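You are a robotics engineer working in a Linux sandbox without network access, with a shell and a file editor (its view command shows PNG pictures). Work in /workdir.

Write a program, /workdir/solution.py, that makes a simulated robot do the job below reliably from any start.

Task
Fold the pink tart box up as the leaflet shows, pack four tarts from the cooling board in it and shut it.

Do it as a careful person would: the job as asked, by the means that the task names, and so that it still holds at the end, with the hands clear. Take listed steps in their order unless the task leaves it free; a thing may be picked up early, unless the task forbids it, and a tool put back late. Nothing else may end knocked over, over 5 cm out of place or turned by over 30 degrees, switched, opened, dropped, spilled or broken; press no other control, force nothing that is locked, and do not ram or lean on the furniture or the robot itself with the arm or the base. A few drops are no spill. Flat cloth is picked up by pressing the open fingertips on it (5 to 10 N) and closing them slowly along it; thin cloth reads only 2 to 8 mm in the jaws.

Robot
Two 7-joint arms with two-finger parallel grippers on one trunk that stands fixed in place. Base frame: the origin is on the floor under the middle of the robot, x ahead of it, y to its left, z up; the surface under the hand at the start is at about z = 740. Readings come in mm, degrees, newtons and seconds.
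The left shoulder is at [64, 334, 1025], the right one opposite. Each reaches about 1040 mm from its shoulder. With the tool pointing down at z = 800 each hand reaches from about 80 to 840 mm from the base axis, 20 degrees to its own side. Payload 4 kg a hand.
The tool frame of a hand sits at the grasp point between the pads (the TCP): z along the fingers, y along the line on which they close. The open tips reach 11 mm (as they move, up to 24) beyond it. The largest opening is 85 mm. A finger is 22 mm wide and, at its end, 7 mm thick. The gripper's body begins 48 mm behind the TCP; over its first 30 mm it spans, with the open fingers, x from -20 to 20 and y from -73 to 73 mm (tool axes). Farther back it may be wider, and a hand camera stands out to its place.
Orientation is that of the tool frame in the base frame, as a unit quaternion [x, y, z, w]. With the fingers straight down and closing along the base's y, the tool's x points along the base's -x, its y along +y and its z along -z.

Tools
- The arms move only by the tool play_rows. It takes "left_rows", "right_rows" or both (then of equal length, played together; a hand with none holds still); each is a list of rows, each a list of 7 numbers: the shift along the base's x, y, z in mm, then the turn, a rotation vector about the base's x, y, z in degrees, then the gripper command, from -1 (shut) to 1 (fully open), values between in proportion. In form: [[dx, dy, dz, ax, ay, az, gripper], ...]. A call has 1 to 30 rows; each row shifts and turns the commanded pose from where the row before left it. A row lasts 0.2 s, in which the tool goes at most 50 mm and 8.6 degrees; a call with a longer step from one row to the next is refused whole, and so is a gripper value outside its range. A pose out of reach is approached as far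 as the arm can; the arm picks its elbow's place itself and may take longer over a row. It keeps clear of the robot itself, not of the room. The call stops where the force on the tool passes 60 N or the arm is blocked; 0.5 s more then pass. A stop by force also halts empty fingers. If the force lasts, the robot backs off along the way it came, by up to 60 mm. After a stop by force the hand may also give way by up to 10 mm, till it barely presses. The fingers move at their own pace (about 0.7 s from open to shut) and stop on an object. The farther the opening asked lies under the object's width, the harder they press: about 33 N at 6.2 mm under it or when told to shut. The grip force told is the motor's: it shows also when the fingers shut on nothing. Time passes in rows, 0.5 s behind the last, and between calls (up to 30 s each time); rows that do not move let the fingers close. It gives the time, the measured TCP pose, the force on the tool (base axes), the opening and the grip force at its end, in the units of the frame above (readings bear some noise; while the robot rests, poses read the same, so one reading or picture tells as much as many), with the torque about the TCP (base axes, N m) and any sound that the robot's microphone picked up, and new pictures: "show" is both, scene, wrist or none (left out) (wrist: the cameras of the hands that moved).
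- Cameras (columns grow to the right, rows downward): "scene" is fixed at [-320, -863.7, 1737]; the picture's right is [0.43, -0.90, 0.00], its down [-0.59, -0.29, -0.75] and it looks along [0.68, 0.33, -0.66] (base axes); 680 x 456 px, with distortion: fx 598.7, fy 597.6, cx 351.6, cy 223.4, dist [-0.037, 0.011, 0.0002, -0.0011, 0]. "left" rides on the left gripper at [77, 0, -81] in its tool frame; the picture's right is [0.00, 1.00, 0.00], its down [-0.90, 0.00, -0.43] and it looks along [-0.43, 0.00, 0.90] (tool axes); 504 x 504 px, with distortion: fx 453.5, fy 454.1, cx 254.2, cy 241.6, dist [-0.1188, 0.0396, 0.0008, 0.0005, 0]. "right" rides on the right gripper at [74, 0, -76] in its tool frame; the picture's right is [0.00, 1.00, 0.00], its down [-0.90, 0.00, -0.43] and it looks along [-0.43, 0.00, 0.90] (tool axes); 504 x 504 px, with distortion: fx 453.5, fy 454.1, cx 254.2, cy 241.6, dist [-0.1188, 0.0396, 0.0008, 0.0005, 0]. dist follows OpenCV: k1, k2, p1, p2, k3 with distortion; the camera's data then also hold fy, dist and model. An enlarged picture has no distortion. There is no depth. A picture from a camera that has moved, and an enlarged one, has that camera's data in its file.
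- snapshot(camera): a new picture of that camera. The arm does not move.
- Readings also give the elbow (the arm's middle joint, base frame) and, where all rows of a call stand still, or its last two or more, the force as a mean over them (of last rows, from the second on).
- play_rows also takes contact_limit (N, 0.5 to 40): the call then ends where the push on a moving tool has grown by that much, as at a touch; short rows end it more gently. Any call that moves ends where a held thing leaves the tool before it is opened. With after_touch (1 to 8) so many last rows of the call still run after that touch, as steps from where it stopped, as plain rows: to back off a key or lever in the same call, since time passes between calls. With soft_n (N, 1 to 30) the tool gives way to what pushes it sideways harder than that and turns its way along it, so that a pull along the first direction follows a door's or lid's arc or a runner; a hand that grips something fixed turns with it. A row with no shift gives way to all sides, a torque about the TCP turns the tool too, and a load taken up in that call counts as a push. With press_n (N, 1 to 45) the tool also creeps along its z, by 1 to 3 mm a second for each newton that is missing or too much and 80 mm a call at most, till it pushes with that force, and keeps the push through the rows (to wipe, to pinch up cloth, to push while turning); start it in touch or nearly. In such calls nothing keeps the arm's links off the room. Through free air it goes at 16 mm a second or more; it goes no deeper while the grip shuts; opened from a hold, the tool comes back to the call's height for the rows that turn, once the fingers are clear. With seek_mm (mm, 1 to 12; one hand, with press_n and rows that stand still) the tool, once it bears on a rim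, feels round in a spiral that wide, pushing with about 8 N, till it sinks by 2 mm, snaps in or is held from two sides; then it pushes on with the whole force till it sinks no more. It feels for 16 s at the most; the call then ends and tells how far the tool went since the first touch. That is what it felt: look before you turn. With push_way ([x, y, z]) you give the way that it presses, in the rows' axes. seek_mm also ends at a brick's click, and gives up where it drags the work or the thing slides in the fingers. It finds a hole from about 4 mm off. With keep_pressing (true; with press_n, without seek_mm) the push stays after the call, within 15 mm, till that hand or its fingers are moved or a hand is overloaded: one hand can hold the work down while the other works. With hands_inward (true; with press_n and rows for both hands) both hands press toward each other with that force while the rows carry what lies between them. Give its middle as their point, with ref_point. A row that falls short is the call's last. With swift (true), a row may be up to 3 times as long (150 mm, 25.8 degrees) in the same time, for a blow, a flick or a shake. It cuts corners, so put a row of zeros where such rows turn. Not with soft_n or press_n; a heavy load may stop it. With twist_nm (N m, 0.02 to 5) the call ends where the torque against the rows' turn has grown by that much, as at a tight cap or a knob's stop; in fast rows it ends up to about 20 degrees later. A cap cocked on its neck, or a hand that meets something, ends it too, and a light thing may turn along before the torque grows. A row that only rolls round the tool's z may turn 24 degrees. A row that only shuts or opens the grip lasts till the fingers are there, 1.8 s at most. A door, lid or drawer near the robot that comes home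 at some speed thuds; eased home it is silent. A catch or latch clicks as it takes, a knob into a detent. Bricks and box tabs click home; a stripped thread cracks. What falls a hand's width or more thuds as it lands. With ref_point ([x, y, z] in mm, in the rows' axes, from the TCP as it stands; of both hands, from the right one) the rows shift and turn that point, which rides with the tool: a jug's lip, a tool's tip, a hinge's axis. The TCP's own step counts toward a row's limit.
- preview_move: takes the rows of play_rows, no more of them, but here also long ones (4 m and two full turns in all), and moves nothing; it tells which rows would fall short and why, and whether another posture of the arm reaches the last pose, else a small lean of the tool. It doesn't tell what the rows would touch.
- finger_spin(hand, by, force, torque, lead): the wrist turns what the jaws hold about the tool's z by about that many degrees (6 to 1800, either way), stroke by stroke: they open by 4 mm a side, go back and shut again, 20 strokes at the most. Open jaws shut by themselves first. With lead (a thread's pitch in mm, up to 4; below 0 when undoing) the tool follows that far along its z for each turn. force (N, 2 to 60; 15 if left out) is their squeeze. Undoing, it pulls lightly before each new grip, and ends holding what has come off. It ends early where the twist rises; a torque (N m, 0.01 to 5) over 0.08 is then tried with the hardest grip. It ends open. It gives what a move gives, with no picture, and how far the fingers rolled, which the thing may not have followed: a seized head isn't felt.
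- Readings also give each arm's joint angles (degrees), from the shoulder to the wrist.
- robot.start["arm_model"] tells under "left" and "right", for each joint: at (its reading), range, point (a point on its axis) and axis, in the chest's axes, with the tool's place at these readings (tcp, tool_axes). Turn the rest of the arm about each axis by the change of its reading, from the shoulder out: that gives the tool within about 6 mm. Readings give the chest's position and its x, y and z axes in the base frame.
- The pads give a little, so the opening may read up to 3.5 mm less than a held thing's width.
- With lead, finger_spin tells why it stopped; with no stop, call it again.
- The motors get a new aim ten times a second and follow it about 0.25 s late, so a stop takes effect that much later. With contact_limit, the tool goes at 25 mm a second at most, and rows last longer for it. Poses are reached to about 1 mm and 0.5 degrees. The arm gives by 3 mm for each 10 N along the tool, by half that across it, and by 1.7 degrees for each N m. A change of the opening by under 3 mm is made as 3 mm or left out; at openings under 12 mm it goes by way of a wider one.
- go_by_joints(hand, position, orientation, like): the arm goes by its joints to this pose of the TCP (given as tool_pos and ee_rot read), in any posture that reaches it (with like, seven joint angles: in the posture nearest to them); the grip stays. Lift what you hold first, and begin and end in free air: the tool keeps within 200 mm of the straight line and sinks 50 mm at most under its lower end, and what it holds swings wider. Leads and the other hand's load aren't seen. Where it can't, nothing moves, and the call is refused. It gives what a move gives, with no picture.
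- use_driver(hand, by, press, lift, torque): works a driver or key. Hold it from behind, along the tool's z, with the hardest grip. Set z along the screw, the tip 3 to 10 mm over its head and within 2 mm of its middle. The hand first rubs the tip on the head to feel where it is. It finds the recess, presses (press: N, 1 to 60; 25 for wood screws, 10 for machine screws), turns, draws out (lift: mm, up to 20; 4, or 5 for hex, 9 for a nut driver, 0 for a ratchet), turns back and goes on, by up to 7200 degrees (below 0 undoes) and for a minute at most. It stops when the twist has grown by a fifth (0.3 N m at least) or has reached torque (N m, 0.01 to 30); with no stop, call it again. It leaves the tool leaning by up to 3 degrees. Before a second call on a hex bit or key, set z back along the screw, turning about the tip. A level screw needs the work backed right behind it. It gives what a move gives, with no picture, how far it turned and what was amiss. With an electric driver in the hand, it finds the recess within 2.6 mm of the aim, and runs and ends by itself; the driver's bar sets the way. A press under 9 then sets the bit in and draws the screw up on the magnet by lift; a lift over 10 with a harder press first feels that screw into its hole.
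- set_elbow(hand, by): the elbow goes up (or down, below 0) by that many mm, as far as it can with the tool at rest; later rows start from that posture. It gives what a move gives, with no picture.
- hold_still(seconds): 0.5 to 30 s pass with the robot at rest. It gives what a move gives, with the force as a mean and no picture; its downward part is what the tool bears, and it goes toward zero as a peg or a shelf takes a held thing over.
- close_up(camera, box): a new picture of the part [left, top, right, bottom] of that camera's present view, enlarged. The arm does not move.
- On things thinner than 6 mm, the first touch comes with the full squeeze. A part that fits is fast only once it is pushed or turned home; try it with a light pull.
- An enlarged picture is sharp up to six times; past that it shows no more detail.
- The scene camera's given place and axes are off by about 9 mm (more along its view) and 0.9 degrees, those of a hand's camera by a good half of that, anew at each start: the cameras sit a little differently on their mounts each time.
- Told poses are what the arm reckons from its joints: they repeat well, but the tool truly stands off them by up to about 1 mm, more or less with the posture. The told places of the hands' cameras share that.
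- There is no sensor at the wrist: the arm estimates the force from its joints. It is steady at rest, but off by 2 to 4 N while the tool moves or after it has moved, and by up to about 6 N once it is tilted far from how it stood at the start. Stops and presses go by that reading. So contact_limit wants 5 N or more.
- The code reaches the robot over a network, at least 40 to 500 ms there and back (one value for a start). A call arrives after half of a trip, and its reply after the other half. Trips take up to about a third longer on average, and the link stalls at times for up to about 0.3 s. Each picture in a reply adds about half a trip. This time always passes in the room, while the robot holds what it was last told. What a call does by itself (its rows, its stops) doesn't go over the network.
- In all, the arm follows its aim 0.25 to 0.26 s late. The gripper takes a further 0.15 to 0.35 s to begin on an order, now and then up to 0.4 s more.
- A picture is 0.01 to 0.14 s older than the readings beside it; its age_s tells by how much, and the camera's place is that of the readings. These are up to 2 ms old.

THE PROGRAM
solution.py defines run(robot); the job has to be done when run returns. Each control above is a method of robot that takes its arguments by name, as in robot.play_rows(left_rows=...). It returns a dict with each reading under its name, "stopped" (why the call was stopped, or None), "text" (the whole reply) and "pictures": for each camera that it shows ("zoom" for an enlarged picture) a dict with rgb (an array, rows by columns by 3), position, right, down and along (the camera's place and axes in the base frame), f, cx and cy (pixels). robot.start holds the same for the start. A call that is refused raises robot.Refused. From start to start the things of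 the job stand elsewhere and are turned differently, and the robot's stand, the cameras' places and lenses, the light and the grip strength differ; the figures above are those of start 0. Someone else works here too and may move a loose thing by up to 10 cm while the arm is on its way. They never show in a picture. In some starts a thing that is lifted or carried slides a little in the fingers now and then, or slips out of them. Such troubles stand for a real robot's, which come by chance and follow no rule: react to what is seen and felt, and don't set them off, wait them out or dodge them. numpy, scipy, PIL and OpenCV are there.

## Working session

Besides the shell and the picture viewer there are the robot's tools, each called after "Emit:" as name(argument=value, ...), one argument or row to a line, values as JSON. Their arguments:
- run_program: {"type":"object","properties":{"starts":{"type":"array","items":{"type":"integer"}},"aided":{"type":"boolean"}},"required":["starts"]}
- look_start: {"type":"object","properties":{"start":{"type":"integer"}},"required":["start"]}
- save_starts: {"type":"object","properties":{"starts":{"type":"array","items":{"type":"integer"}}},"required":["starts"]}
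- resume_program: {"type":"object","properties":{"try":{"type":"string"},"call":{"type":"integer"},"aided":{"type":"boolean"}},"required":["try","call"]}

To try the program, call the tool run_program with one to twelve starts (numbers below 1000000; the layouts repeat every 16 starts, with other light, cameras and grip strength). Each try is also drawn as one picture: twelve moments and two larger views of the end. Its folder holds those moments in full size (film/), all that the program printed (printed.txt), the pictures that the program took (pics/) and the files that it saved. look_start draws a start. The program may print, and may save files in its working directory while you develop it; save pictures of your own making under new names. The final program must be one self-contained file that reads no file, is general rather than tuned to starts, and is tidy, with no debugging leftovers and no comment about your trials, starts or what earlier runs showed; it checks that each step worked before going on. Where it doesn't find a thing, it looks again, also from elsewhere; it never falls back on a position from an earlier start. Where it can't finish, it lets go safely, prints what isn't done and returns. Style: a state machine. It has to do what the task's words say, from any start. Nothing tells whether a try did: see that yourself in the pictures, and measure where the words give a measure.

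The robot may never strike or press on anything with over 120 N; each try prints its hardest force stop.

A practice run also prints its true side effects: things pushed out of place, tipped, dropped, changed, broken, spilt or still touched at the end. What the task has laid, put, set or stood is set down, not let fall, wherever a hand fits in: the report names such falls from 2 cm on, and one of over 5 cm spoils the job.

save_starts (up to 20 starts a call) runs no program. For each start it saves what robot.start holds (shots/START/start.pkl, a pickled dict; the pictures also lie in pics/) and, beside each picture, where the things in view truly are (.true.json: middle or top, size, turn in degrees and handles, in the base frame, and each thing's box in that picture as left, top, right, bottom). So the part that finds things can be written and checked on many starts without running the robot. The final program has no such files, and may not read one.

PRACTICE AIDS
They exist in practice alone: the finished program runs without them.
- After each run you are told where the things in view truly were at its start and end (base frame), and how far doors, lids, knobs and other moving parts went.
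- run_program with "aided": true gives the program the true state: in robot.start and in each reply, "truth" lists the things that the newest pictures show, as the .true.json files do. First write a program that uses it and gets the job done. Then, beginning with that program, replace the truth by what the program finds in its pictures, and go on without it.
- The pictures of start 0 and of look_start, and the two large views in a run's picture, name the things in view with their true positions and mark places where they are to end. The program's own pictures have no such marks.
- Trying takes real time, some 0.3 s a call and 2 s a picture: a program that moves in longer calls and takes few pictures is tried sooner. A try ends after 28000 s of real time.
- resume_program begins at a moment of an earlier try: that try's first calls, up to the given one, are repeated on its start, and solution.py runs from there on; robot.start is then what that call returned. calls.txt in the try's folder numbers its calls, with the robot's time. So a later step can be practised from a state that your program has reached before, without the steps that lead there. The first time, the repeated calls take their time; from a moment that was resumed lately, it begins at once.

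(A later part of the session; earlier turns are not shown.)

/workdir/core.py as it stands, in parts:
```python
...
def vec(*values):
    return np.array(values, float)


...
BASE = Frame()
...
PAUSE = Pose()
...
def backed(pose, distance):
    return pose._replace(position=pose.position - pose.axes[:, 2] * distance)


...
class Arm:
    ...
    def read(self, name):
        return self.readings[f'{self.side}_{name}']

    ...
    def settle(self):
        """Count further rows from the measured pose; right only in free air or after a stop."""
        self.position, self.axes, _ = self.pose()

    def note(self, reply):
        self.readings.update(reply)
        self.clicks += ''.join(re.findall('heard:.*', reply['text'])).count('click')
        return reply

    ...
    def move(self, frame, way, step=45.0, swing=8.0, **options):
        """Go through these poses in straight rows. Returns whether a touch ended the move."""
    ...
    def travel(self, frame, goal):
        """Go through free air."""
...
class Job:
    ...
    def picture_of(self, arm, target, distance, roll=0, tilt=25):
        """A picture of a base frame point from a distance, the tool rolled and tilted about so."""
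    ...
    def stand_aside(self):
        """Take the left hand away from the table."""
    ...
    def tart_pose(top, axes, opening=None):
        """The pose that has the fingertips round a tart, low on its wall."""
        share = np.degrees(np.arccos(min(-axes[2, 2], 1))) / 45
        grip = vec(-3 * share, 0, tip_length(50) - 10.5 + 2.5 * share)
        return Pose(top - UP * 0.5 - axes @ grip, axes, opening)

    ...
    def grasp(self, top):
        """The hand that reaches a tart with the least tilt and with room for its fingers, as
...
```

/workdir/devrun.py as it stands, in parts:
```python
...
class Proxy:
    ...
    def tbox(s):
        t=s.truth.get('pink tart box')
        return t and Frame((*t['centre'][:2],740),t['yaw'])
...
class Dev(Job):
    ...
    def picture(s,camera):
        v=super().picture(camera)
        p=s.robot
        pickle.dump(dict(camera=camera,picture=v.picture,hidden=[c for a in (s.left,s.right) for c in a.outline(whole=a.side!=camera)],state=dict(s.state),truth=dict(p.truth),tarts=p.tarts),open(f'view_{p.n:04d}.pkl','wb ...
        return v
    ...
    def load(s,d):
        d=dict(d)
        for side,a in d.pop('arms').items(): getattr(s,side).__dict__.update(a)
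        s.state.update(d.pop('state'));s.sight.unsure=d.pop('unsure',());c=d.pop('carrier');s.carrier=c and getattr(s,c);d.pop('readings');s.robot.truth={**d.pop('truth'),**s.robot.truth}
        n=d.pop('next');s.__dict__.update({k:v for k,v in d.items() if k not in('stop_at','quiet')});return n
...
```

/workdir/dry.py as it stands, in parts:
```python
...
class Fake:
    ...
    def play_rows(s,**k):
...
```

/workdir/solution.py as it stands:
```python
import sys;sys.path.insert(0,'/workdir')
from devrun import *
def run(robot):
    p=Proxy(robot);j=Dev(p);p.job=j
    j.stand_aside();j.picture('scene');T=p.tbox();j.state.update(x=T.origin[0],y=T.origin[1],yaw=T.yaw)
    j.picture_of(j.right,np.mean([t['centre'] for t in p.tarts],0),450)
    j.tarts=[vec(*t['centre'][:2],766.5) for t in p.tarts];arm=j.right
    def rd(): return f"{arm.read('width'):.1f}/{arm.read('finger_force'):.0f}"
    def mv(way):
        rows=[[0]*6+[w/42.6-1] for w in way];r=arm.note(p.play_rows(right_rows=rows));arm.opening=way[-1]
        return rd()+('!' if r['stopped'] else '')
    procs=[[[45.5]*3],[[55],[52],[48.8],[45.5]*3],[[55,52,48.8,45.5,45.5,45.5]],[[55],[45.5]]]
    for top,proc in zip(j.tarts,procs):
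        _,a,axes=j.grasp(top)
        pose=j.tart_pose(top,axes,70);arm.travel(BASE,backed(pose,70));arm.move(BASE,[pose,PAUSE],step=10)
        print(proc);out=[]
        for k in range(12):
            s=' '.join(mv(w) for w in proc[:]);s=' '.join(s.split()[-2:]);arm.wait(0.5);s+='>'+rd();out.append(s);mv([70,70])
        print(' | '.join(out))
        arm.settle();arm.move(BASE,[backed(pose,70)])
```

```bash
cd /workdir && cat src/c_arm.py
```

```text
# --------------------------------------------------------------------------------- the hands

TIP = 24.4
UPPER_ARM, FOREARM, WRIST = 421.0, 314.0, 309.0
NEAREST, FARTHEST = 290.0, 690.0
COLUMN, LINK = 165.0, 150.0
WIDE = 85.0
Pose = namedtuple('Pose', 'position axes opening', defaults=(None, None, None))
PAUSE = Pose()

TIP_CORNERS = np.array([(x, y, TIP) for x in (-11, 11) for y in (-8, 8)])
FINGER_SKIN = np.array(
    [(x, side * np.interp(back, (0, 37, 51, 88), (8, 13, 30, 62)), TIP - back)
     for back in np.arange(0, 60, 0.5) for x in (-11, 11) for side in (-1, 1)]
    + [(x, y, TIP) for x in np.linspace(-11, 11, 23) for y in (-8, 8)]
    + [(x, y, TIP) for x in (-11, 11) for y in np.linspace(-8, 8, 17)])


def tip_length(opening):
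    """How far the fingertips reach beyond the TCP at this opening."""
    return np.sqrt(57.5 ** 2 - (opening / 2 - 5.7) ** 2) - 32.8


def tool(tilt=0.0, toward=0.0, camera=None):
    """Tool axes pointing down, the wrist leaning by tilt toward a heading. The camera is on the
    upper side unless its heading is given."""
    c, s = cos_sin(tilt)
    z = -(heading(toward) * s + UP * c)
    x = heading(toward + 180 if camera is None else camera)
    x = unit(x - z * (x @ z))
    return np.stack([x, np.cross(z, x), z], 1)


def lowest_point(axes):
    """From the TCP to the middle of the lowest part of the shut fingertips."""
    corners = TIP_CORNERS @ axes.T
    weights = np.exp(5 * (corners[:, 2].min() - corners[:, 2]))
    return weights @ corners / weights.sum()


def jaws(upper, lower, x, lean):
    """The pose that sets the two fingertips' corners at these (y, z) places of the plane at x,
    with the wrist leaning toward +x."""
    upper, lower = vec(x, *upper), vec(x, *lower)
    opening = np.linalg.norm(upper - lower)
    ahead = np.cross(upper - lower, (1, 0, 0)) / opening
    c, s = cos_sin(lean)
    z, camera = ahead * c - vec(s, 0, 0), -ahead * s - vec(c, 0, 0)
    axes = np.stack([camera, np.cross(z, camera), z], 1)
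    return Pose((upper + lower) / 2 - axes @ vec(-11, 0, tip_length(opening)), axes, opening)


class Crease:
    """A panel that turns about a hinge point from the direction out toward the direction inward.
    No part of it lies beyond length, above top or past right."""

    def __init__(self, hinge, out, inward, length, top=np.inf, right=np.inf):
        self.hinge, self.out, self.inward = vec(*hinge), vec(*out), vec(*inward)
        self.length, self.limits = length, vec(right, np.inf, top)

    def directions(self, angle):
        c, s = cos_sin(angle)
        return c * self.out + s * self.inward, c * self.inward - s * self.out

    def touch(self, axes, angle, radius):
        """The pose in which the shut fingers lie against the outer face at this fold angle."""
        along, normal = self.directions(angle)
        axis = np.cross(along, normal)
        corners = TIP_CORNERS @ axes.T
        weights = np.exp(corners @ normal / 2)
        position = (along * (radius - weights @ corners @ along / weights.sum())
                    - axis * (axes[:, 2] @ axis) * TIP)
        skin = position + FINGER_SKIN @ axes.T
        skin = skin[(skin @ along <= self.length) & (skin + self.hinge <= self.limits).all(1)]
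        return Pose(self.hinge + position - normal * ((skin @ normal).max() + CARD / 2), axes)

    def angle_at(self, pose):
        """The fold angle to which the shut fingers push the panel in this pose."""
        skin = pose.position + FINGER_SKIN @ pose.axes.T - self.hinge
        u, v = skin @ self.out, skin @ self.inward
        radii = np.maximum(np.hypot(u, v), CARD)
        angles = np.degrees(np.arctan2(v, u) + np.arcsin(CARD / 2 / radii))
        return angles[radii <= self.length].max(initial=0)


def shifted(pose, *shift):
    return pose._replace(position=pose.position + shift)


def backed(pose, distance):
    return pose._replace(position=pose.position - pose.axes[:, 2] * distance)


def in_base(frame, pose):
    return pose._replace(position=frame.to_base(pose.position), axes=frame.axes @ pose.axes)


class Arm:
    """One arm. Its poses are given in a level frame of the caller's choice."""

    def __init__(self, robot, readings, side):
        self.robot, self.readings, self.side = robot, readings, side
        model, chest = readings['arm_model'][side], np.array(readings['chest axes'], float)
        self.shoulder = readings['chest position'] + vec(*model['point'][1]) @ chest
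        self.roll_sense = np.sign(vec(*model['axis'][6]) @ model['tool_axes'][2])
        self.opening = min(self.read('width'), WIDE)
        self.other, self.holding, self.clicks = None, None, 0
        self.settle()

    def read(self, name):
        return self.readings[f'{self.side}_{name}']

    def pose(self, frame=BASE):
        """The measured pose."""
        axes = Rotation.from_quat(self.read('ee_rot')).as_matrix()
        return Pose(frame.from_base(self.read('tool_pos')), frame.axes.T @ axes, self.read('width'))

    def force(self, frame):
        return vec(*self.read('force')) @ frame.axes

    def settle(self):
        """Count further rows from the measured pose; right only in free air or after a stop."""
        self.position, self.axes, _ = self.pose()

    def note(self, reply):
        self.readings.update(reply)
        self.clicks += ''.join(re.findall('heard:.*', reply['text'])).count('click')
        return reply

    def wait(self, seconds):
        self.note(self.robot.hold_still(seconds=seconds))

    def links(self):
        """Points along the upper arm and the forearm."""
        elbow, wrist = vec(*self.read('elbow')), backed(self.pose(), WRIST).position
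        return np.vstack([np.linspace(self.shoulder, elbow, 12), np.linspace(elbow, wrist, 9)])

    def strain(self, frame, poses, farthest=FARTHEST):
        """By how much the wrist would be too near to the shoulder, too far from it, or too near to
        the other arm: to its column, and to its links while it holds the card."""
        wrists = frame.to_base([backed(pose, WRIST).position for pose in poses])
        spans = np.linalg.norm(wrists - self.shoulder, axis=1)
        lacks = [0, NEAREST - spans.min(), spans.max() - farthest,
                 COLUMN - np.linalg.norm((wrists - self.other.shoulder)[:, :2], axis=1).min()]
        if self.other.holding:
            lacks.append(LINK - np.linalg.norm(wrists[:, None] - self.other.links(), axis=2).min())
        return max(lacks)

    def homeward(self, frame, point):
        """The heading from a point toward the shoulder."""
        return bearing(frame.from_base(self.shoulder) - point)

    def stance(self, frame, points, tilts, headings, camera=None):
        """Tool axes with which the fingertips reach all these points. The tilts and the headings
        of the lean are each given as (wanted, least, most)."""
        def cost(lean):
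            axes = tool(*lean, camera)
            poses = [backed(Pose(vec(*point), axes), TIP) for point in points]
            return (abs(lean[0] - tilts[0]) + 0.4 * abs(lean[1] - headings[0])
                    + 3 * self.strain(frame, poses))

        leans = itertools.product(np.arange(tilts[1], tilts[2] + 1, 2),
                                  np.arange(headings[1], headings[2] + 1, 5))
        return tool(*min([(tilts[0], headings[0]), *leans], key=cost), camera)

    def rows_to(self, goals):
        """The rows that lead from the commanded pose through these base frame poses."""
        starts = [Pose(self.position, self.axes), *goals]
        rows = [[*(goal.position - start.position), *turn_vector(goal.axes @ start.axes.T),
                 np.clip(goal.opening / 42.6 - 1, -1, 1)] for start, goal in zip(starts, goals)]
        return {self.side + '_rows': np.array(rows).tolist()}

    def move(self, frame, way, step=45.0, swing=8.0, **options):
        """Go through these poses in straight rows. Returns whether a touch ended the move."""
        self.holding = None
        goals, (position, axes, opening) = [], (self.position, self.axes, self.opening)
        for pose in way:
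            shift = np.zeros(3) if pose.position is None else frame.to_base(pose.position) - position
            spin = np.zeros(3) if pose.axes is None else turn_vector(frame.axes @ pose.axes @ axes.T)
            opening = opening if pose.opening is None else pose.opening
            count = int(max(np.linalg.norm(shift) / step, np.linalg.norm(spin) / swing) - 1e-6) + 1
            goals += [Pose(position + shift * k / count, turn(spin * k / count) @ axes, opening)
                      for k in range(1, count + 1)]
            position, axes, _ = goals[-1]
        rows, done = self.rows_to(goals[:30]), min(len(goals), 30)
        reply = self.note(self.robot.play_rows(**rows, **options))
        self.position, self.axes, self.opening = goals[done - 1]
        stop = reply['stopped'] or ''
        short = any('out of reach' in key for key in reply)
        if stop or short:
            self.settle()
        if 'left the tool' in stop:
            done = int(re.search(r'row (\d+)', stop).group(1))
        elif 'as much as was asked' in stop:
            return True
        elif stop or short:
            raise Failure(f'the {self.side} arm stopped: {stop or "out of reach"}')
        return bool(goals[done:]) and self.move(BASE, goals[done:], step, swing, **options)

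    def touches(self, frame, pose, limit, step=45.0):
        """Go slowly to a pose and return whether something is in the way. A stop that leaves no
        force behind is an error of the force estimate."""
        before = self.force(BASE)
        for _ in range(8):
            if not self.move(frame, [pose], step, contact_limit=limit):
                return False
            if np.linalg.norm(self.force(BASE) - before) > 0.55 * limit:
                break
            if np.linalg.norm(self.pose(frame).position - pose.position) < 5:
                return self.move(frame, [pose])
        return True

    def roll_of(self, pose):
        """The tool's roll from where its camera faces away from the shoulder."""
        out = backed(pose, WRIST).position - self.shoulder
        across = np.cross(UP, out) @ pose.axes
        return np.degrees(np.arctan2(-across[0], -across[1]))

    def route(self, frame, goal):
        """Base frame poses from here to the goal that roll the way which keeps the last joint in
        its range, and that pass round the shoulder."""
        self.settle()
        start, end = Pose(self.position, self.axes), in_base(frame, goal)
        normal = np.cross(start.axes[:, 2], end.axes[:, 2])
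        sine = np.linalg.norm(normal) + 1e-12
        tilt = normal / sine * np.degrees(np.arctan2(sine, start.axes[:, 2] @ end.axes[:, 2]))
        twist = turn_vector((turn(tilt) @ start.axes).T @ end.axes)[2]
        joint = self.roll_sense * self.read('joint angles')[6]
        needed = self.roll_of(end) - joint - wrap(self.roll_of(start) - joint)
        twist = needed + wrap(twist - needed)
        shift = end.position - start.position
        count = int(max(np.hypot(twist, np.linalg.norm(tilt)) / 7.9, np.linalg.norm(shift) / 44)) + 1
        way = []
        for share in np.arange(1, count + 1) / count:
            pose = Pose(start.position + shift * share,
                        turn(tilt * share) @ start.axes @ turn(UP * twist * share), goal.opening)
            out = backed(pose, WRIST).position - self.shoulder
            lack = max(265 - np.linalg.norm(out), 0) * (share < 1)
            way.append(shifted(pose, *(unit(out * (1, 1, 0)) * lack)))
        return way

    def travel(self, frame, goal):
        """Go through free air."""
        self.lift_elbow()
        for attempt in range(3):
            try:
                self.move(BASE, self.route(frame, goal) + [PAUSE])
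                return self.settle()
            except Failure as failure:
                if attempt == 2 or 'out of reach' not in str(failure):
                    raise

    def reaches(self, frame, way):
        """Whether the arm could travel to the first pose and go on through the others."""
        goals = self.route(frame, way[0])[::-2][::-1] + [in_base(frame, pose) for pose in way[1:]]
        rows = self.rows_to([goal._replace(opening=self.opening) for goal in goals[:30]])
        return 'fall short' not in self.robot.preview_move(**rows)['text']

    def postures(self):
        """The two sets of joint angles that give the present pose with the elbow up."""
        pose = self.pose()
        out = backed(pose, WRIST).position - self.shoulder
        cosine = (out @ out - UPPER_ARM ** 2 - FOREARM ** 2) / (2 * UPPER_ARM * FOREARM)
        elbow = np.degrees(np.arccos(np.clip(cosine, -1, 1)))
        pitch = (bearing((out[2], np.hypot(*out[:2])))
                 - bearing(vec(UPPER_ARM, 0, 0) + FOREARM * heading(elbow)))
        forearm = turn(UP * bearing(out)) @ turn((0, pitch + elbow, 0))
        swivel, bend, roll = Rotation.from_matrix(forearm.T @ pose.axes).as_euler('ZYZ', degrees=True)
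        upper = -bearing(out), pitch, 0, elbow
        return (vec(*upper, swivel, bend, wrap(roll + 180)), vec(*upper, wrap(swivel + 180), -bend, roll))

    def straighten(self, turn_over=False):
        """Change to the elbow-up posture with the wrist far from its limits, or turned over."""
        now = vec(*self.read('joint angles'))[[4, 6]] * turn_over
        like = (max if turn_over else min)(self.postures(), key=lambda angles: np.abs(angles[[4, 6]] - now).max())
        self.note(self.robot.go_by_joints(hand=self.side, position=self.read('tool_pos'),
                                          orientation=self.read('ee_rot'), like=like.tolist()))
        self.settle()

    def lift_elbow(self):
        if 30 < abs(self.read('joint angles')[2]) < 120:
            self.note(self.robot.set_elbow(hand=self.side, by=400))
            self.settle()

    def rise(self, frame, height):
        """Lift the tool straight up to this height, if it is lower."""
        self.settle()
        here = self.pose(frame)
        if here.position[2] < height - 1:
            lift = height - here.position[2]
            self.move(frame, [shifted(Pose(here.position), 0, 0, dz) for dz in (min(8, lift), lift)])
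            self.settle()

    def outline(self, whole):
        """Corners of boxes that enclose the fingers, or the whole hand, in the base frame."""
        position, axes, opening = self.pose()
        half, tip = opening / 2, tip_length(opening) + 2
        boxes = [((-13, 13), (sign * (half - 2), sign * (half + 15)), (tip - 45, tip))
                 for sign in (-1, 1)]
        boxes += [((-20, 20), (sign * half, sign * 75), (-50, tip - 38)) for sign in (-1, 1)]
        if whole:
            boxes += [((-22, 22), (-75, 75), (-90, -35)), ((-60, 42), (-42, 42), (-170, -70)),
                      ((40, 92), (-20, 20), (-110, -62)), ((-50, 80), (-50, 50), (-230, -140))]
        return [np.array(list(itertools.product(*box)), float) @ axes.T + position for box in boxes]
```

```bash
cd /workdir && sed -n 1,27p src/e_job.py && sed -n 436,512p src/e_job.py && sed -n 672,903p src/e_job.py
```

```text
# --------------------------------------------------------------------------------- the job

CAMERA, GAZE = vec(75, 0, -78), vec(-0.43, 0, 0.9)
HOLDING_FORCES, SPRING_BACK = (34, 28, 23), 0.6
Fold = namedtuple('Fold', 'least rest peak utmost')
FOLDS = {'side': Fold(86, 91, 155, 172), 'front ear': Fold(77, 83, 146, 172),
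         'back ear': Fold(88, 93, 162, 172), 'wing': Fold(91, 96, 162, 172), 'flap': Fold(54, 65, 115, 126)}
LATCHED = {'front wall': 90.0, 'wall top': 84.0, 'inner wall': 96.0, 'left side': 90.0,
           'right side': 90.0, 'left front ear': 90.0, 'right front ear': 90.0}
ROLL_WAY = [((-150, 62), (-178, 28)), ((-100, 73), (-128, 36)), ((-53, 75), (-84, 35)),
            ((-41, 56), (-83, 33)), ((-42, 34), (-83, 25)), ((-53, 19), (-84, 18)),
            ((-60, 11), (-84, 11))]
FLAT_PINCH = 10.4
TART_TOP, TART_RADIUS, BOARD = 16.0, 26.0, 10.0
TART_GRIP, LOW_CARRY, HIGH_CARRY = 45.5, 34 + TART_TOP, 52 + TART_TOP
SLOTS = [vec(x, y, CARD + TART_TOP) for x, y in ((32, -32), (-32, 32), (-32, -32), (32, 32))]
GOALS = {'fold_right_side': 'folding up the sides', 'fold_back_ears': 'folding in the ears',
         'roll_front': 'latching the front wall', 'fold_back_wall': 'raising the back wall',
         'fold_lid': "folding the lid's wings and flap", 'check_box': 'packing four tarts',
         'shut_lid': 'shutting the lid'}
AGAIN = {'survey': 'find_box', 'place_box': 'find_box', 'calibrate': 'place_box',
         'find_tart': 'check_box', 'pick_tart': 'check_box',
         'place_tart': 'check_box', 'stow_box': 'shut_lid'}


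    # ---- tarts

    @staticmethod
    def tart_pose(top, axes, opening=None):
        """The pose that has the fingertips round a tart, low on its wall."""
        share = np.degrees(np.arccos(min(-axes[2, 2], 1))) / 45
        grip = vec(-3 * share, 0, tip_length(50) - 10.5 + 2.5 * share)
        return Pose(top - UP * 0.5 - axes @ grip, axes, opening)

    def finger_room(self, top, axes):
        """How far the open fingers round a tart stay from the box's walls and the other tarts."""
        fingers = top + np.outer((-38, 38), axes[:, 1])
        walls = np.abs((np.abs(self.box.from_base(fingers)[:, :2]) - (76, 79)).max(1)) - CARD
        others = [np.linalg.norm((fingers - other)[:, :2], axis=1) - TART_RADIUS for other in self.tarts
                  if np.linalg.norm((other - top)[:2]) > TART_RADIUS]
        return np.min([walls, *others])

    def grasp(self, top):
        """The hand that reaches a tart with the least tilt and with room for its fingers, as
        (effort, arm, tool axes)."""
        options = []
        for arm, aside in itertools.product((self.right, self.left), range(-75, 91, 15)):
            toward = arm.homeward(BASE, top) + aside
            effort = (2 * (arm is self.left) + np.linalg.norm(top - arm.shoulder) / 200 + abs(aside) / 10
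                      + 4 * max(13 - self.finger_room(top, tool(0, toward)), 0))
            for tilt in range(0, 55, 2):
                pose = self.tart_pose(top, tool(tilt, toward))
                strain = arm.strain(BASE, [pose, shifted(pose, 0, 0, 40)], 705)
                options.append((effort + tilt + strain, arm, pose.axes))
                if strain == 0:
                    break
        return min(options, key=lambda option: option[0])

    def sight_tart(self, arm, top):
        """The ray from the hand's camera to the tart that is nearest to this place."""
        view = self.picture(arm.side)
        seen = [found for _, found in find_tarts(view, top, 45)]
        if not seen:
            raise Failure('the tart is no longer there')
        return view.eye, min(seen, key=lambda found: np.linalg.norm(found - top))

    def holding_at(self, top, axes):
        """The pose that has the held tart's top at this base frame place."""
        return Pose(top - axes @ self.in_hand, axes)

    def carry(self, *way, step=20):
        """Move the held tart's top through these base frame places with the tool in these axes."""
        self.carrier.move(BASE, [self.holding_at(top, axes) for top, axes, _ in way] + [PAUSE], step, swing=6)

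    def set_down(self, top, axes):
        arm = self.carrier
        self.carry(Pose(top + UP, axes), step=6)
        self.carrier = None
        arm.move(BASE, [Pose(opening=58), PAUSE, PAUSE])
        arm.rise(self.box, 130)

    def put_back(self):
        """Return the held tart to where it was taken from."""
        (position, axes, _), (source, source_axes, _) = self.carrier.pose(), self.source
        top, high = position + axes @ self.in_hand, self.state['z'] + HIGH_CARRY
        self.carry(Pose(vec(*top[:2], high), axes), Pose(vec(*source[:2], high), source_axes))
        self.set_down(source, source_axes)

    def see_held_tart(self):
        """Check that the tart is held and see where it sits."""
        arm = self.carrier
        if arm.read('finger_force') < 0.6:
            self.carrier = None
            raise Failure('the tart is not in the fingers')
        view, (position, axes, _) = self.picture(arm.side), arm.pose()
        top = position + axes @ self.in_hand
        for _, found in find_tarts(view, top, 12, 1.0):
            if np.linalg.norm(found - top) < 14:
                self.in_hand = (found - position) @ axes

    # ---- states

    def check_box(self):
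        """See which places in the box are filled, and choose the next one. A tart that lies across
        two places is moved first."""
        self.park(self.left)
        view = self.look(self.right, 0)
        if not self.placed_within(35):
            raise Astray('the box has left its place at the edge')
        self.tarts = [top for _, top in find_tarts(view, self.box.to_base((0, 0, CARD + TART_TOP)), 60)]
        inside = [top for top in map(self.box.from_base, self.tarts) if np.abs(top[:2]).max() < 66]
        inside.sort(key=lambda top: min(np.linalg.norm(slot - top) for slot in SLOTS))

        def free_of(tops):
            return [slot for slot in SLOTS if all(np.linalg.norm(slot - top) > 52 for top in tops)]

        piled = any(np.linalg.norm(a - b) < 47 for a, b in itertools.combinations(inside, 2))
        if not piled and len(inside) >= 4:
            return 'shut_lid'
        if not piled and len(inside) + len(free_of(inside)) >= 4:
            self.slot = free_of(inside)[0]
            return 'find_tart'
        stray = inside.pop()
        self.tart = self.box.to_base(stray)
        self.slot = min(free_of(inside) or SLOTS, key=lambda slot: np.linalg.norm(slot - stray))
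        return 'pick_tart'

    def find_tart(self):
        """Choose a tart. The nearest is kept for the last place, where the tool cannot lean."""
        level = UP * (BOARD + TART_TOP)
        middle = self.box.origin + level

        def outside(view):
            tops = [top for _, top in find_tarts(view, middle, 600, 2.0)]
            return [top for top in tops if np.abs(self.box.from_base(top)[:2]).max() > 90]

        def guesses():
            if self.board is not None:
                yield self.board
            self.park(self.right)
            yield from outside(self.picture('scene'))[:2]
            yield from self.box.to_base(level + [(-40, -300, 0), (-220, -260, 0), (-220, -60, 0)])

        for guess in guesses():
            self.tarts = outside(self.picture_of(self.right, guess, 420, tilt=20))
            if self.tarts:
                tops = sorted(self.tarts, key=lambda top: self.grasp(top)[0])
                self.board, self.tart = np.mean(tops, 0), tops[min(1, len(tops) - 1)]
                return 'pick_tart'
        raise Failure('no tart was found')

    def pick_tart(self):
        """Fix the tart's place from two views and check it in a third before gripping it."""
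        top, rays = self.tart, []
        _, arm, axes = self.grasp(top)
        opening = 70 if self.finger_room(top, axes) > 12 else 61
        self.park(arm.other)
        for side in (-55, 0):
            pose = backed(self.tart_pose(top, axes, opening), 80)
            self.approach(arm, BASE, [shifted(pose, *(axes[:, 1] * side + UP * 25)), backed(pose, -80)])
            eye, top = self.sight_tart(arm, top)
            rays.append((eye, unit(top - eye)))
        top, gap = nearest_to(rays)
        if gap > 2.5 or not -4 < top[2] - self.state['z'] - TART_TOP < BOARD + 13:
            raise Failure('the tart moved while it was looked at')
        pose = self.tart_pose(top, axes, opening)
        arm.move(BASE, [shifted(pose, 0, 0, 30), PAUSE])
        if np.linalg.norm(self.sight_tart(arm, top)[1] - top) > 6:
            raise Failure('the tart moved while the hand came down')
        if arm.touches(BASE, pose, 6):
            raise Failure('the fingers came down on something')
        self.carrier, self.source, self.in_hand = arm, Pose(top, axes), (top - pose.position) @ axes
        arm.move(BASE, [Pose(opening=TART_GRIP), PAUSE, PAUSE])
        self.carry(Pose(vec(*top[:2], self.state['z'] + LOW_CARRY), axes), step=10)
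        self.see_held_tart()
        return 'place_tart'

    def place_tart(self):
        arm, box, slot = self.carrier, self.box, self.slot
        here = arm.pose(box)
        top = here.position + here.axes @ self.in_hand
        lean = 45 if slot[0] * slot[1] > 0 else bearing(-slot)
        axes = turn(UP * wrap(lean + 180 - bearing(here.axes[:, 0]))) @ here.axes
        shares = np.linspace(0, 1, 200)
        line = top + shares[:, None] * (slot - top)
        gate = line[np.argmax(np.abs(line[:, :2]).max(1) < 118)]
        spin = turn_vector(axes @ here.axes.T)
        self.carry(Pose(box.to_base((*gate[:2], LOW_CARRY)), box.axes @ turn(spin / 2) @ here.axes))
        self.see_held_tart()
        self.carry(Pose(box.to_base((*gate[:2], HIGH_CARRY)), box.axes @ turn(spin / 2) @ here.axes),
                   Pose(box.to_base((*slot[:2], HIGH_CARRY)), box.axes @ axes))
        self.see_held_tart()
        if arm.touches(BASE, self.holding_at(box.to_base(slot + UP * 25), box.axes @ axes), 6):
            raise Failure('the tart met something on its way into the box')
        self.set_down(box.to_base(slot), box.axes @ axes)
        return 'check_box'

    def shut_lid(self):
        left, right = self.left, self.right
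        if self.sight.unsure:
            self.look(right, 0)
            if not self.placed_within(35):
                raise Astray('the box has left its place at the edge')
        box = self.box
        self.park(right)
        self.sight.unsure = [{'back wall': range(12, 93, 4), 'lid': range(-12, 97, 4)}]
        places = (-60, 29), (-96, 29)
        pinch = jaws(*places, 44, self.lean_jaws([places], 44, 55, 61))
        self.approach(left, box, [shifted(pinch, 0, 0, 50), pinch])
        left.move(box, [pinch, Pose(opening=0), PAUSE])
        if not 5 < left.read('width') < 16:
            raise Failure('the front wall is not between the fingers')
        axes, back, lid = tool(20, 90, 180), self.state['back wall'], self.state['lid']

        def pushing(back, lid):
            out = vec(0, *cos_sin(back))
            hinge = vec(-35, 81.5, CARD / 2) + out * PANELS['back wall'].length
            crease = Crease(hinge, out, (0, -out[2], out[1]), 155)
            return crease.touch(axes, lid, np.interp(lid, (0, 60), (135, 105)))._replace(opening=0)

        right.travel(box, shifted(pushing(back - 8, lid), 0, 20, 130))
        right.move(box, [shifted(pushing(back - 8, lid), 0, 20, 0)])
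        right.move(box, [pushing(angle, lid) for angle in np.linspace(back, 90, 12)], step=20)
        right.move(box, [pushing(90, angle) for angle in np.linspace(min(lid, 50), 50, 10)], step=15)
        left.move(box, [Pose(opening=24), PAUSE, PAUSE, backed(pinch, 50)._replace(opening=24)])
        right.move(box, [pushing(90, angle) for angle in (55, 59, 63)], step=10)
        self.state.update({'back wall': 90.0, 'lid': 60.0})
        lean = self.lean_jaws([straddling(62, 16), straddling(81.5, -9), pressing(90, 8)], 35, 35, 47)
        first = jaws(*straddling(62, 16), 35, lean)
        beside = [backed(Pose(vec(x, -78, z), first.axes, 24), TIP) for x, z in ((112, 105), (108, 165))]
        left.move(box, beside + [backed(first, 60), PAUSE], step=25, swing=5)
        left.move(box, [backed(first, 10)])
        left.move(box, [first], step=8)
        prop = tool(15, 90)
        prop = Pose(vec(0, 84.5, 28) - prop @ vec(11, 0, tip_length(WIDE)), prop, WIDE)
        right.move(box, [shifted(pushing(90, 63), 0, 25, 40), Pose(prop.position + (-35, 45, 110))])
        right.travel(box, shifted(prop, 0, 45, 80))
        right.move(box, [shifted(prop, 0, 20, 0)])
        right.move(box, [prop], step=8)
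        left.move(box, [jaws(*straddling(*at), 35, lean) for at in ((62, 4), (65, -9))] + [PAUSE], step=5)
        left.move(box, [jaws(*straddling(at, -9), 35, lean) for at in (70, 74, 78, 81.5)] + [PAUSE], step=6)
        left.move(box, [jaws(*pressing(*at), 35, lean) for at in ((81.5, -5), (82, 8))] + [PAUSE],
                  step=6, swing=5)
        for angle in (86, 90):
            left.move(box, [jaws(*pressing(angle, 8), 35, lean), PAUSE, PAUSE], step=6)
        left.wait(5)
        left.rise(box, 110)
        right.move(box, [shifted(prop, 0, 25, 0), shifted(prop, 0, 25, 170)])
        self.state.update({'back wall': 88.0, 'lid': 91.0, 'flap': 86.0})
        return 'stow_box'

    def stow_box(self):
        """Check that the lid stays shut, and push the box wholly onto the table."""
        arm = self.left
        self.park(self.right)
        for _ in range(4):
            self.look(arm, 0)
            if self.state['back wall'] < 82 or self.state['back wall'] + self.state['lid'] < 176:
                raise Failure('the lid is not shut')
            box, lack = self.box, 90 - min(self.edge_at(-84), self.edge_at(84))
            if lack < 9:
                return 'done'
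            y = np.clip(self.edge_at(-84) - self.edge_at(84), -30, 30)
            axes = arm.stance(box, [(78 - lack, y, 23), (110, y, 80)], (50, 46, 56), (0, -15, 15))
            wall = Crease((76.4, y, CARD / 2), (1, 0, 0), UP, 44).touch(axes, 90, 23)._replace(opening=0)
            self.approach(arm, box, [shifted(wall, 25, 0, 60), wall, shifted(wall, -lack, 0, 0)])
            arm.move(box, [shifted(wall, 12, 0, 0)])
            arm.move(box, [shifted(wall, -lack, 0, 0), PAUSE], step=6)
            arm.move(box, [shifted(wall, 15 - lack, 0, 0), shifted(wall, 25 - lack, 0, 70)])
            self.state['x'], self.state['y'], _ = box.to_base((-lack, 0, 0))
        raise Failure('the box could not be pushed back from the edge')

    # ---- the machine

    def withdraw(self, arm):
        """Set down what a hand holds and take it out of the work."""
        arm.settle()
        if arm is self.carrier:
            self.put_back()
        elif not arm.holding:
            if 3 < arm.read('width') < 25:
                arm.move(BASE, [Pose(opening=32), PAUSE])
            if arm.pose(self.box).position[2] < 120:
                arm.move(BASE, [backed(Pose(arm.position, arm.axes), 60)], step=15)
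        arm.rise(self.box, 200)

    def make_room(self, arm):
        """Move a hand that is in free air away from the other one."""
        arm.settle()
        if arm.pose(self.box).position[2] > 120:
            arm.move(BASE, [Pose(arm.position + 100 * unit((arm.position - arm.other.position) * (1, 1, 0)))])

    def recover(self):
        """Take both hands out of the work, the holding one last, and then park them."""
        arms = sorted((self.left, self.right), key=lambda arm: arm.holding is not None)
        actions = [(self.withdraw, arm) for arm in arms]
        if self.table is not None:
            actions += [(self.park, self.right), (self.park, self.left)]
        for action, arm in actions:
            for hindered in (False, True):
                try:
                    if hindered:
                        self.make_room(arm.other)
                    action(arm)
                    break
                except (Failure, self.robot.Refused) as failure:
                    print(f'While letting go: {failure}')

    def step(self, state):
        return getattr(self, state)()

    def run(self, state='find_box'):
        failures, reached = Counter(), 0
        while state != 'done':
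            if state in GOALS:
                reached = list(GOALS).index(state)
            try:
                state = self.step(state)
            except (Failure, self.robot.Refused) as failure:
                print(f'{state}: {failure}')
                failures[state] += 1
                self.recover()
                if failures[state] > 3:
                    print('Not done:', ', '.join(list(GOALS.values())[reached:]))
                    return
                if isinstance(failure, Astray):
                    self.after_placing, state = state, 'place_box'
                else:
                    state = AGAIN.get(state, state)
        self.recover()


def run(robot):
    Job(robot).run()
```

```bash
cd /workdir && cat runs/078/printed.txt | cut -c1-600; cat devrun.py
```

```text
import sys,pickle,time,traceback,json
sys.path.insert(0,'/workdir')
import dv
from core import *
import core,clear
TN={'flap':'lid flap','left wing':'left lid wing','right wing':'right lid wing'}
SH={'front wall':'FW','wall top':'WT','inner wall':'IW','back wall':'BW','lid':'LID','flap':'FL','left side':'LS','right side':'RS','left back ear':'LBE','right back ear':'RBE','left front ear':'LFE','right front ear':'RFE','left wing':'LW','right wing':'RW'}
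SPLIT=set()
class Done(BaseException): pass
class Proxy:
    def __init__(s,robot,n=0,start=None):
        s.r=robot;s.n=n;s.Refused=robot.Refused;s.start={**(start or {}),**robot.start};s.truth={};s.tarts=[];s.job=None
        s.f=open('log.txt','a');s.take(robot.start);s.clock=s.start['clock']
    def take(s,r):
        for t in r.get('truth') or []: s.truth[t['name']]=t
        ts=[t for t in r.get('truth') or [] if t['name']=='tart']
        if ts: s.tarts=ts
    def log(s,*a):
        print(*a,file=s.f,flush=True)
    def tbox(s):
        t=s.truth.get('pink tart box')
        return t and Frame((*t['centre'][:2],740),t['yaw'])
    def tang(s,n): return s.truth.get('pink tart box '+TN.get(n,n),{}).get('now')
    def angles(s):
        return ' '.join(f'{SH[n]}{s.tang(n):.0f}' for n in HINGES if s.tang(n) is not None and abs(s.tang(n))>1.5)
    def __getattr__(s,name):
        def call(**k):
            fr=sys._getframe(1);names=[]
            while fr and len(names)<3:
                if fr.f_code.co_filename.endswith(('core.py','solution.py')) and fr.f_code.co_name not in('move','note','step','run','picture'): names.append(f'{fr.f_code.co_name}:{fr.f_lineno}')
                fr=fr.f_back
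            if name=='play_rows' and len(k)==1 and names and names[0].split(':')[0] in SPLIT and len(next(iter(k.values())))>4:
                (key,rows),=k.items()
                for i in range(0,len(rows),2):
                    r=call(**{key:rows[i:i+2]});s.job.readings.update(r)
                    if r['stopped']: break
                return r
            t0=time.time()
            try: r=getattr(s.r,name)(**k)
            except s.Refused as e:
                s.log('REFUSED',name,names,e);raise
            t1=time.process_time();s.n+=1;s.take(r);s.clock=r.get('clock',s.clock)
            line=f'{s.n} t{s.clock:.0f} {"<".join(names)}'
            if name=='snapshot': line+=' snap '+k['camera']
            B=s.job.box
            if name=='preview_move':
                if 'fall short' in r['text']: s.log(line,'PREVIEW',r['text'][:230].replace('\n',' '))
                return r
            for h in('left','right'):
                if h+'_rows' in k or k.get('hand')==h or (name=='hold_still' and np.linalg.norm(r[h+'_force'])>5):
                    p=vec(*r[h+'_tool_pos']);R=Rotation.from_quat(r[h+'_ee_rot']).as_matrix()
                    line+=f' {h[0].upper()}{len(k.get(h+"_rows",[]))} tip{np.round(B.from_base(p+R[:,2]*tip_length(min(r[h+"_width"],85))),1).tolist()} F{np.round(vec(*r[h+"_force"])@B.axes,1).tolist()} w{r[h+"_width"]}g{r[h+"_finger_force"]} j7={"/".join("%.0f"%a for a in r[h+"_joint angles"])},el{r[h+"_elbow"][2]-740:.0f}'
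            T=s.tbox()
            if T: line+=f' | box{np.round(B.from_base(T.origin)[:2],1).tolist()} {wrap(T.yaw-B.yaw):.1f} {s.angles()}'
            if name=='play_rows': line+=''.join(' ~'+x for x in clear.report(s.start,s.job.readings,r,k))
            if name=='play_rows' and names and names[0].startswith('travel') and T:
                g=clear.card_gap({**s.job.state,**{n:s.tang(n) for n in HINGES if s.tang(n) is not None and 0}},s.job.readings,r,k)
                if g[0]<14: line+=' ~CARD %.0f row%d %s %s'%g
            if r.get('stopped'): line+=' STOP '+r['stopped'][:160]
            line+=''.join(' !'+l[:220] for l in r.get('text','').splitlines() if 'heard' in l or 'out of reach' in l)
            s.log(line)
            return r
        return call
class Dev(Job):
    stop_at=None;quiet=False
    def errs(s):
        p=s.robot;T=p.tbox()
        if not T: return ' '.join(f'{SH[n]}{s.state[n]:.0f}' for n in HINGES if abs(s.state[n])>1.5)
        return f'err{np.round(s.box.from_base(T.origin),1).tolist()} {wrap(T.yaw-s.box.yaw):.1f} '+' '.join(f'{SH[n]}{s.state[n]:.0f}/{p.tang(n) if p.tang(n) is None else round(p.tang(n))}' for n in HINGES if abs(s.state[n]-(p.tang(n) or 0))>2.5)
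    def picture(s,camera):
        v=super().picture(camera)
        p=s.robot
        pickle.dump(dict(camera=camera,picture=v.picture,hidden=[c for a in (s.left,s.right) for c in a.outline(whole=a.side!=camera)],state=dict(s.state),truth=dict(p.truth),tarts=p.tarts),open(f'view_{p.n:04d}.pkl','wb'))
        return v
    def __init__(s,robot):
        super().__init__(robot);inner=s.sight.track
        def track(view):
            scans=s.sight.unsure
            pickle.dump((dict(s.state),scans),open(f'scan_{robot.n:04d}.pkl','wb'))
            t=time.process_time();ok=inner(view)
            s.robot.log('   track',ok,f'{s.sight.share:.2f} {time.process_time()-t:.1f}s',s.errs(),'| est',' '.join(f'{SH[n]}{s.state[n]:.0f}' for r in scans for n in r))
            return ok
        s.sight.track=track
    def dump(s,state):
        d={k:v for k,v in s.__dict__.items() if k not in('robot','left','right','readings','sight','carrier') and not callable(v)}
        d['arms']={a.side:{k:v for k,v in a.__dict__.items() if k not in('robot','readings','other')} for a in(s.left,s.right)}
        d['unsure']=s.sight.unsure;d['carrier']=s.carrier and s.carrier.side;d['readings']={k:v for k,v in s.readings.items() if k!='pictures'};d['next']=state;d['truth']=s.robot.truth
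        pickle.dump(d,open(f'state_{s.robot.n:04d}.pkl','wb'))
    def load(s,d):
        d=dict(d)
        for side,a in d.pop('arms').items(): getattr(s,side).__dict__.update(a)
        s.state.update(d.pop('state'));s.sight.unsure=d.pop('unsure',());c=d.pop('carrier');s.carrier=c and getattr(s,c);d.pop('readings');s.robot.truth={**d.pop('truth'),**s.robot.truth}
        n=d.pop('next');s.__dict__.update({k:v for k,v in d.items() if k not in('stop_at','quiet')});return n
    def step(s,state):
        s.dump(state)
        edge='' if s.table is None else f'edge {s.edge_at(-130):.0f},{s.edge_at(130):.0f}'
        line=f'== c{s.robot.n} t{s.robot.clock:.0f} {state} {s.errs()} {edge} | {s.robot.angles()}'
        s.robot.log(line)
        if not s.quiet: print(line[3:])
        if state==s.stop_at: raise Done
        try: return super().step(state)
        except Failure as e:
            s.robot.log('FAILURE',state,e)
            if s.quiet: print(f'c{s.robot.n}',end=' ')
            raise
def go(robot,resume=None,stop_at=None,state=None,quiet=False,patch=None):
    if resume:
        import glob
        d=pickle.load(open(glob.glob(f'/workdir/runs/{resume[0]}*/state_{resume[1]:04d}.pkl')[0],'rb'))
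        p=Proxy(robot,resume[1],d['readings']);j=Dev(p);first=j.load(d)
    else:
        p=Proxy(robot);j=Dev(p);first='find_box'
    p.job=j;j.stop_at=stop_at;j.quiet=quiet
    if patch: patch(j)
    t=time.time()
    try: j.run(state or first)
    except Done: pass
    except Exception: print(traceback.format_exc()[-900:])
    print(f'end c{p.n} t{p.clock:.0f} real {time.time()-t:.0f}s',j.errs(),'|',p.angles())
def auto(robot,run,call=None,**k):
    """resume from the newest state pickle of the try whose joint readings at its start match"""
    import glob,os
    best=None
    for f in glob.glob(f'/workdir/runs/{run}_start*/state_*.pkl'):
        n=int(f[-8:-4])
        if not 100<n<(call or 999): continue
        d=pickle.load(open(f,'rb'))['readings']
        e=abs(d['clock']-robot.start['clock'])+np.abs(np.array(d['left_joint angles'])-robot.start['left_joint angles']).sum()
        if best is None or e<best[0]: best=e,f.split('/')[-2],n
    print('resumed',best)
    go(robot,resume=best[1:],**k)cat: runs/078/printed.txt: No such file or directory
```

```bash
cd /workdir && cat runs/078*/printed.txt | cut -c1-500; grep -m3 "left the tool" runs/078*/log.txt | cut -c1-400; cat grips.py; sed -n 1,12p runs/078*/calls.txt | cut -c1-200
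```

```text
[[45.5, 45.5, 45.5]]
46.3/3>46.3/3 | 45.2/4>45.2/4 | 46.1/1!>46.1/2 | 45.6/2>45.6/2 | 46.1/0!>46.1/1 | 45.2/1>45.2/2 | 46.3/1!>46.3/1 | 45.2/2>45.2/2 | 46.1/1!>46.1/1 | 46.1/1!>46.1/1 | 45.2/1>45.2/1 | 45.2/1>45.2/2
[[55], [52], [48.8], [45.5, 45.5, 45.5]]
50.4/0! 47.2/0!>55.6/2 | 48.4/0 46.1/1!>46.1/1 | 48.9/0 44.0/2>44.0/3 | 48.4/0 46.1/0!>46.1/1 | 48.9/0 44.0/3>44.0/2 | 49.1/0 45.2/2>45.2/2 | 48.9/0 46.1/0!>46.1/1 | 48.9/1 44.0/2>44.0/2 | 48.4/0 44.4/2>44.4/2 | 48.9/0 47.2/1!>43.5/2 | 49.1/0 55.6/0!>46.8/0 | 48.9/0 46.1/0!>46.1/1
[[55, 52, 48.8, 45.5, 45.5, 45.5]]
45.6/4>45.6/4 | 45.6/3>45.6/3 | 45.6/3>45.6/4 | 45.2/4>45.2/3 | 47.2/1!>46.1/0 | 45.2/2>45.2/2 | 45.2/1>45.2/2 | 44.8/2>44.8/2 | 44.8/1!>44.8/1 | 45.2/1>45.2/3 | 45.2/1>45.2/1 | 45.2/2>45.2/1
[[55], [45.5]]
54.7/0 46.1/1!>46.1/1 | 54.7/0 45.2/2>44.8/1 | 55.6/0 45.2/2>45.2/1 | 54.7/0 45.2/2>45.2/2 | 54.7/0 41.2/22>46.1/1 | 54.7/0 44.8/2>44.8/1 | 55.6/0 45.2/2>44.8/2 | 54.7/0 44.8/2>44.8/1 | 55.2/0 46.1/1>46.1/2 | 55.6/0 46.1/0!>46.1/0 | 54.7/0 44.8/2>44.8/2 | 55.6/0 45.2/2>44.8/2
14 t28 mv:10<<genexpr>:18 R3 tip[-140.6, -243.2, 16.7] F[-0.4, 0.0, -1.3] w46.1g1.1 j7=-2/72/-11/36/13/51/-4,el418 | box[0.0, 0.0] 0.0  STOP stopped in row 3 (right hand): the held thing left the tool; the commanded pose is now the measured one
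20 t37 mv:10<<genexpr>:18 R3 tip[-140.5, -243.1, 16.6] F[-0.9, -0.1, -1.6] w46.1g0.5 j7=-2/72/-10/37/13/51/-4,el419 | box[0.0, 0.0] 0.0  STOP stopped in row 3 (right hand): the held thing left the tool; the commanded pose is now the measured one
26 t45 mv:10<<genexpr>:18 R3 tip[-140.4, -243.3, 15.8] F[-0.8, 0.3, -2.5] w46.3g0.7 j7=-2/72/-10/37/13/50/-5,el419 | box[0.0, 0.0] 0.0  STOP stopped in row 3 (right hand): the held thing left the tool; the commanded pose is now the measured one
import glob,re,sys
for f in sorted(sum([glob.glob(f'runs/{g}_start*/log.txt') for g in sys.argv[1:]],[])):
    L=open(f).read().splitlines();out=[]
    for i,l in enumerate(L):
        if re.match(r'\d+ t\d+ touches:\d+<pick_tart',l) and 'STOP' not in l:
            seq=[]
            for m in L[i+1:i+22]:
                if m.startswith('FAIL'): seq.append('FAIL');break
                if 'check_box' in m or 'set_down' in m: break
                g=re.search(r' ([LR])\d+ tip.*? w([\d.]+)g([\d.]+)',m)
                if g and 'rise' not in m: seq.append((g[1] if not seq else '')+f'{float(g[2]):.0f}/{float(g[3]):.0f}'+('!' if 'left the tool' in m else ''))
            out.append(' '.join(seq))
    print(f.split('/')[1],' | '.join(out))
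1 5.2 s play_rows
2 5.5 s snapshot
3 6.7 s set_elbow
4 12.5 s play_rows
5 12.7 s snapshot
6 15.2 s play_rows
7 17.4 s play_rows
8 19.2 s play_rows
9 20.2 s hold_still
10 21.8 s play_rows
11 23.6 s play_rows
12 24.6 s hold_still
```

```bash
cd /workdir && python grips.py 072 | cut -c1-420; python - <<'E'
import json,glob
for f in sorted(glob.glob('shots/*/*scene*.true.json')+glob.glob('shots/*/pics/*scene*.true.json'))[:16]:
    d=json.load(open(f));d=d if isinstance(d,list) else d.get('things',d)
    ts=[t for t in d if t['name']=='tart'];print(f.split('/')[1],len(ts),ts[0].get('size'),end=' | ')
E
```

```text
072_start32 R47/2 47/2 47/2 47/2 47/2 | R47/3 47/2 47/2 47/2 47/2 | R46/2 46/2 45/0! 45/0 FAIL | R47/3 46/2 46/2 46/2 46/2 | R46/2 47/2 47/2 47/3 47/2
072_start33 R47/2 47/2 47/2 47/2 47/2 | R46/2 46/2 46/2 46/2 46/2 | R46/2 46/3 46/2 46/3 46/2 | R47/2 46/2 46/2 46/2 46/2
072_start35 R46/1! 46/1! 46/1 46/2 46/1 46/2 | R46/3 46/2 46/2 46/2 46/3 | R46/2 46/3 46/3 46/3 46/2 | R46/2 46/2 46/2 46/2 46/2
072_start36 R47/3 47/2 47/2 47/2 47/2 | R47/2 47/2 47/2 47/2 47/2 | R47/2 47/2 47/3 47/2 47/2 | R47/3 47/2 47/2 47/2 47/2
072_start37 R44/4 44/4 44/4 44/4 44/5 | R47/1! 46/0 FAIL | R46/1 46/1 46/1 46/2 46/1 | R46/1! 46/1 46/1 46/1 46/1 | R45/4 44/3 44/3 44/3 44/4
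072_start38 R47/2 46/2 46/2 46/2 47/2 | R47/3 46/2 46/2 46/2 46/3 | R50/10! 47/2 47/2 47/2 47/2 | R46/3 46/2 46/2 46/2 46/2
072_start39 
072_start40 R47/3 47/2 47/2 47/2 47/2 | R46/2 46/2 46/2 46/1 46/2 | R45/3 45/3 45/3 45/3 45/3 | R47/3 46/2 46/2 46/2 46/2
072_start41 R47/2 47/2 47/2 47/2 47/2 | R46/3 46/2 46/2 46/2 46/3 | R46/2 46/2 46/3 46/2 46/2 | R47/2 47/2 47/2 47/2 47/2
072_start43 R47/3 47/2 47/2 47/2 47/2 | R47/3 46/2 46/2 46/2 46/2 | R47/2! 46/0! FAIL | R46/1 46/1 46/1 46/1 46/1 | R47/3 46/2 46/2 46/2 46/2
072_start44 R48/2 47/2 47/2 47/2 47/2 | R46/2 46/2 46/2 46/2 46/2 | R47/3 47/2 47/2 47/2 47/2 | R47/2 46/2 46/2 46/2 46/2
072_start46 R46/2 46/2 46/2 46/2 46/2 | R47/3 47/2 47/2 47/3 47/2 | R46/2 46/2 46/2 46/1 46/2 | R47/3 47/2 47/2 47/3 47/2
0 4 [53.0, 53.0, 18.0] | 1 4 [53.0, 53.0, 18.0] | 10 4 [53.0, 53.0, 18.0] | 100 4 [53.0, 53.0, 18.0] | 1001 4 [53.0, 53.0, 18.0] | 11 4 [53.0, 53.0, 18.0] | 12 4 [53.0, 53.0, 18.0] | 13 4 [53.0, 53.0, 18.0] | 14 4 [53.0, 53.0, 18.0] | 15 4 [53.0, 53.0, 18.0] | 16 4 [53.0, 53.0, 18.0] | 18 4 [53.0, 53.0, 18.0] | 2 4 [53.0, 53.0, 18.0] | 20 4 [53.0, 53.0, 18.0] | 25 4 [53.0, 53.0, 18.0] | 3 4 [53.0, 53.0, 18.0] | 
```

```bash
cd /workdir && cat > exp_grip.py <<'E'
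import sys;sys.path.insert(0,'/workdir')
from devrun import *
PROCS={'45.5':[45.5]*3,'48':[48]*3,'49.3':[49.3]*3,'r47.5':[58,54,51,47.5,47.5,47.5]}
def run(robot):
    p=Proxy(robot);j=Dev(p);p.job=j
    j.stand_aside();j.picture('scene');T=p.tbox();j.state.update(x=T.origin[0],y=T.origin[1],yaw=T.yaw)
    j.picture_of(j.right,np.mean([t['centre'] for t in p.tarts],0),450)
    j.tarts=[vec(*t['centre'][:2],766.5) for t in p.tarts];arm=j.right
    def rd(): return f"{arm.read('width'):.1f}/{arm.read('finger_force'):.1f}"
    def mv(way):
        rows=[[0]*6+[w/42.6-1] for w in way];r=arm.note(p.play_rows(right_rows=rows));arm.opening=way[-1]
        return rd()+('!' if r['stopped'] else '')
    f=open('res.txt','w')
    for top,(name,proc) in zip(j.tarts,PROCS.items()):
        _,a,axes=j.grasp(top)
        if a is not arm: continue
        pose=j.tart_pose(top,axes,70);arm.travel(BASE,backed(pose,70));arm.move(BASE,[pose,PAUSE],step=10)
        out=[]
        for k in range(10):
            out.append(mv(proc));mv([70,70])
        print(name,'w0',arm.read('width'),' '.join(out),file=f,flush=True)
        arm.settle();arm.move(BASE,[backed(pose,70)])
E
cp exp_grip.py solution.py
```

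```text
(no output)
```

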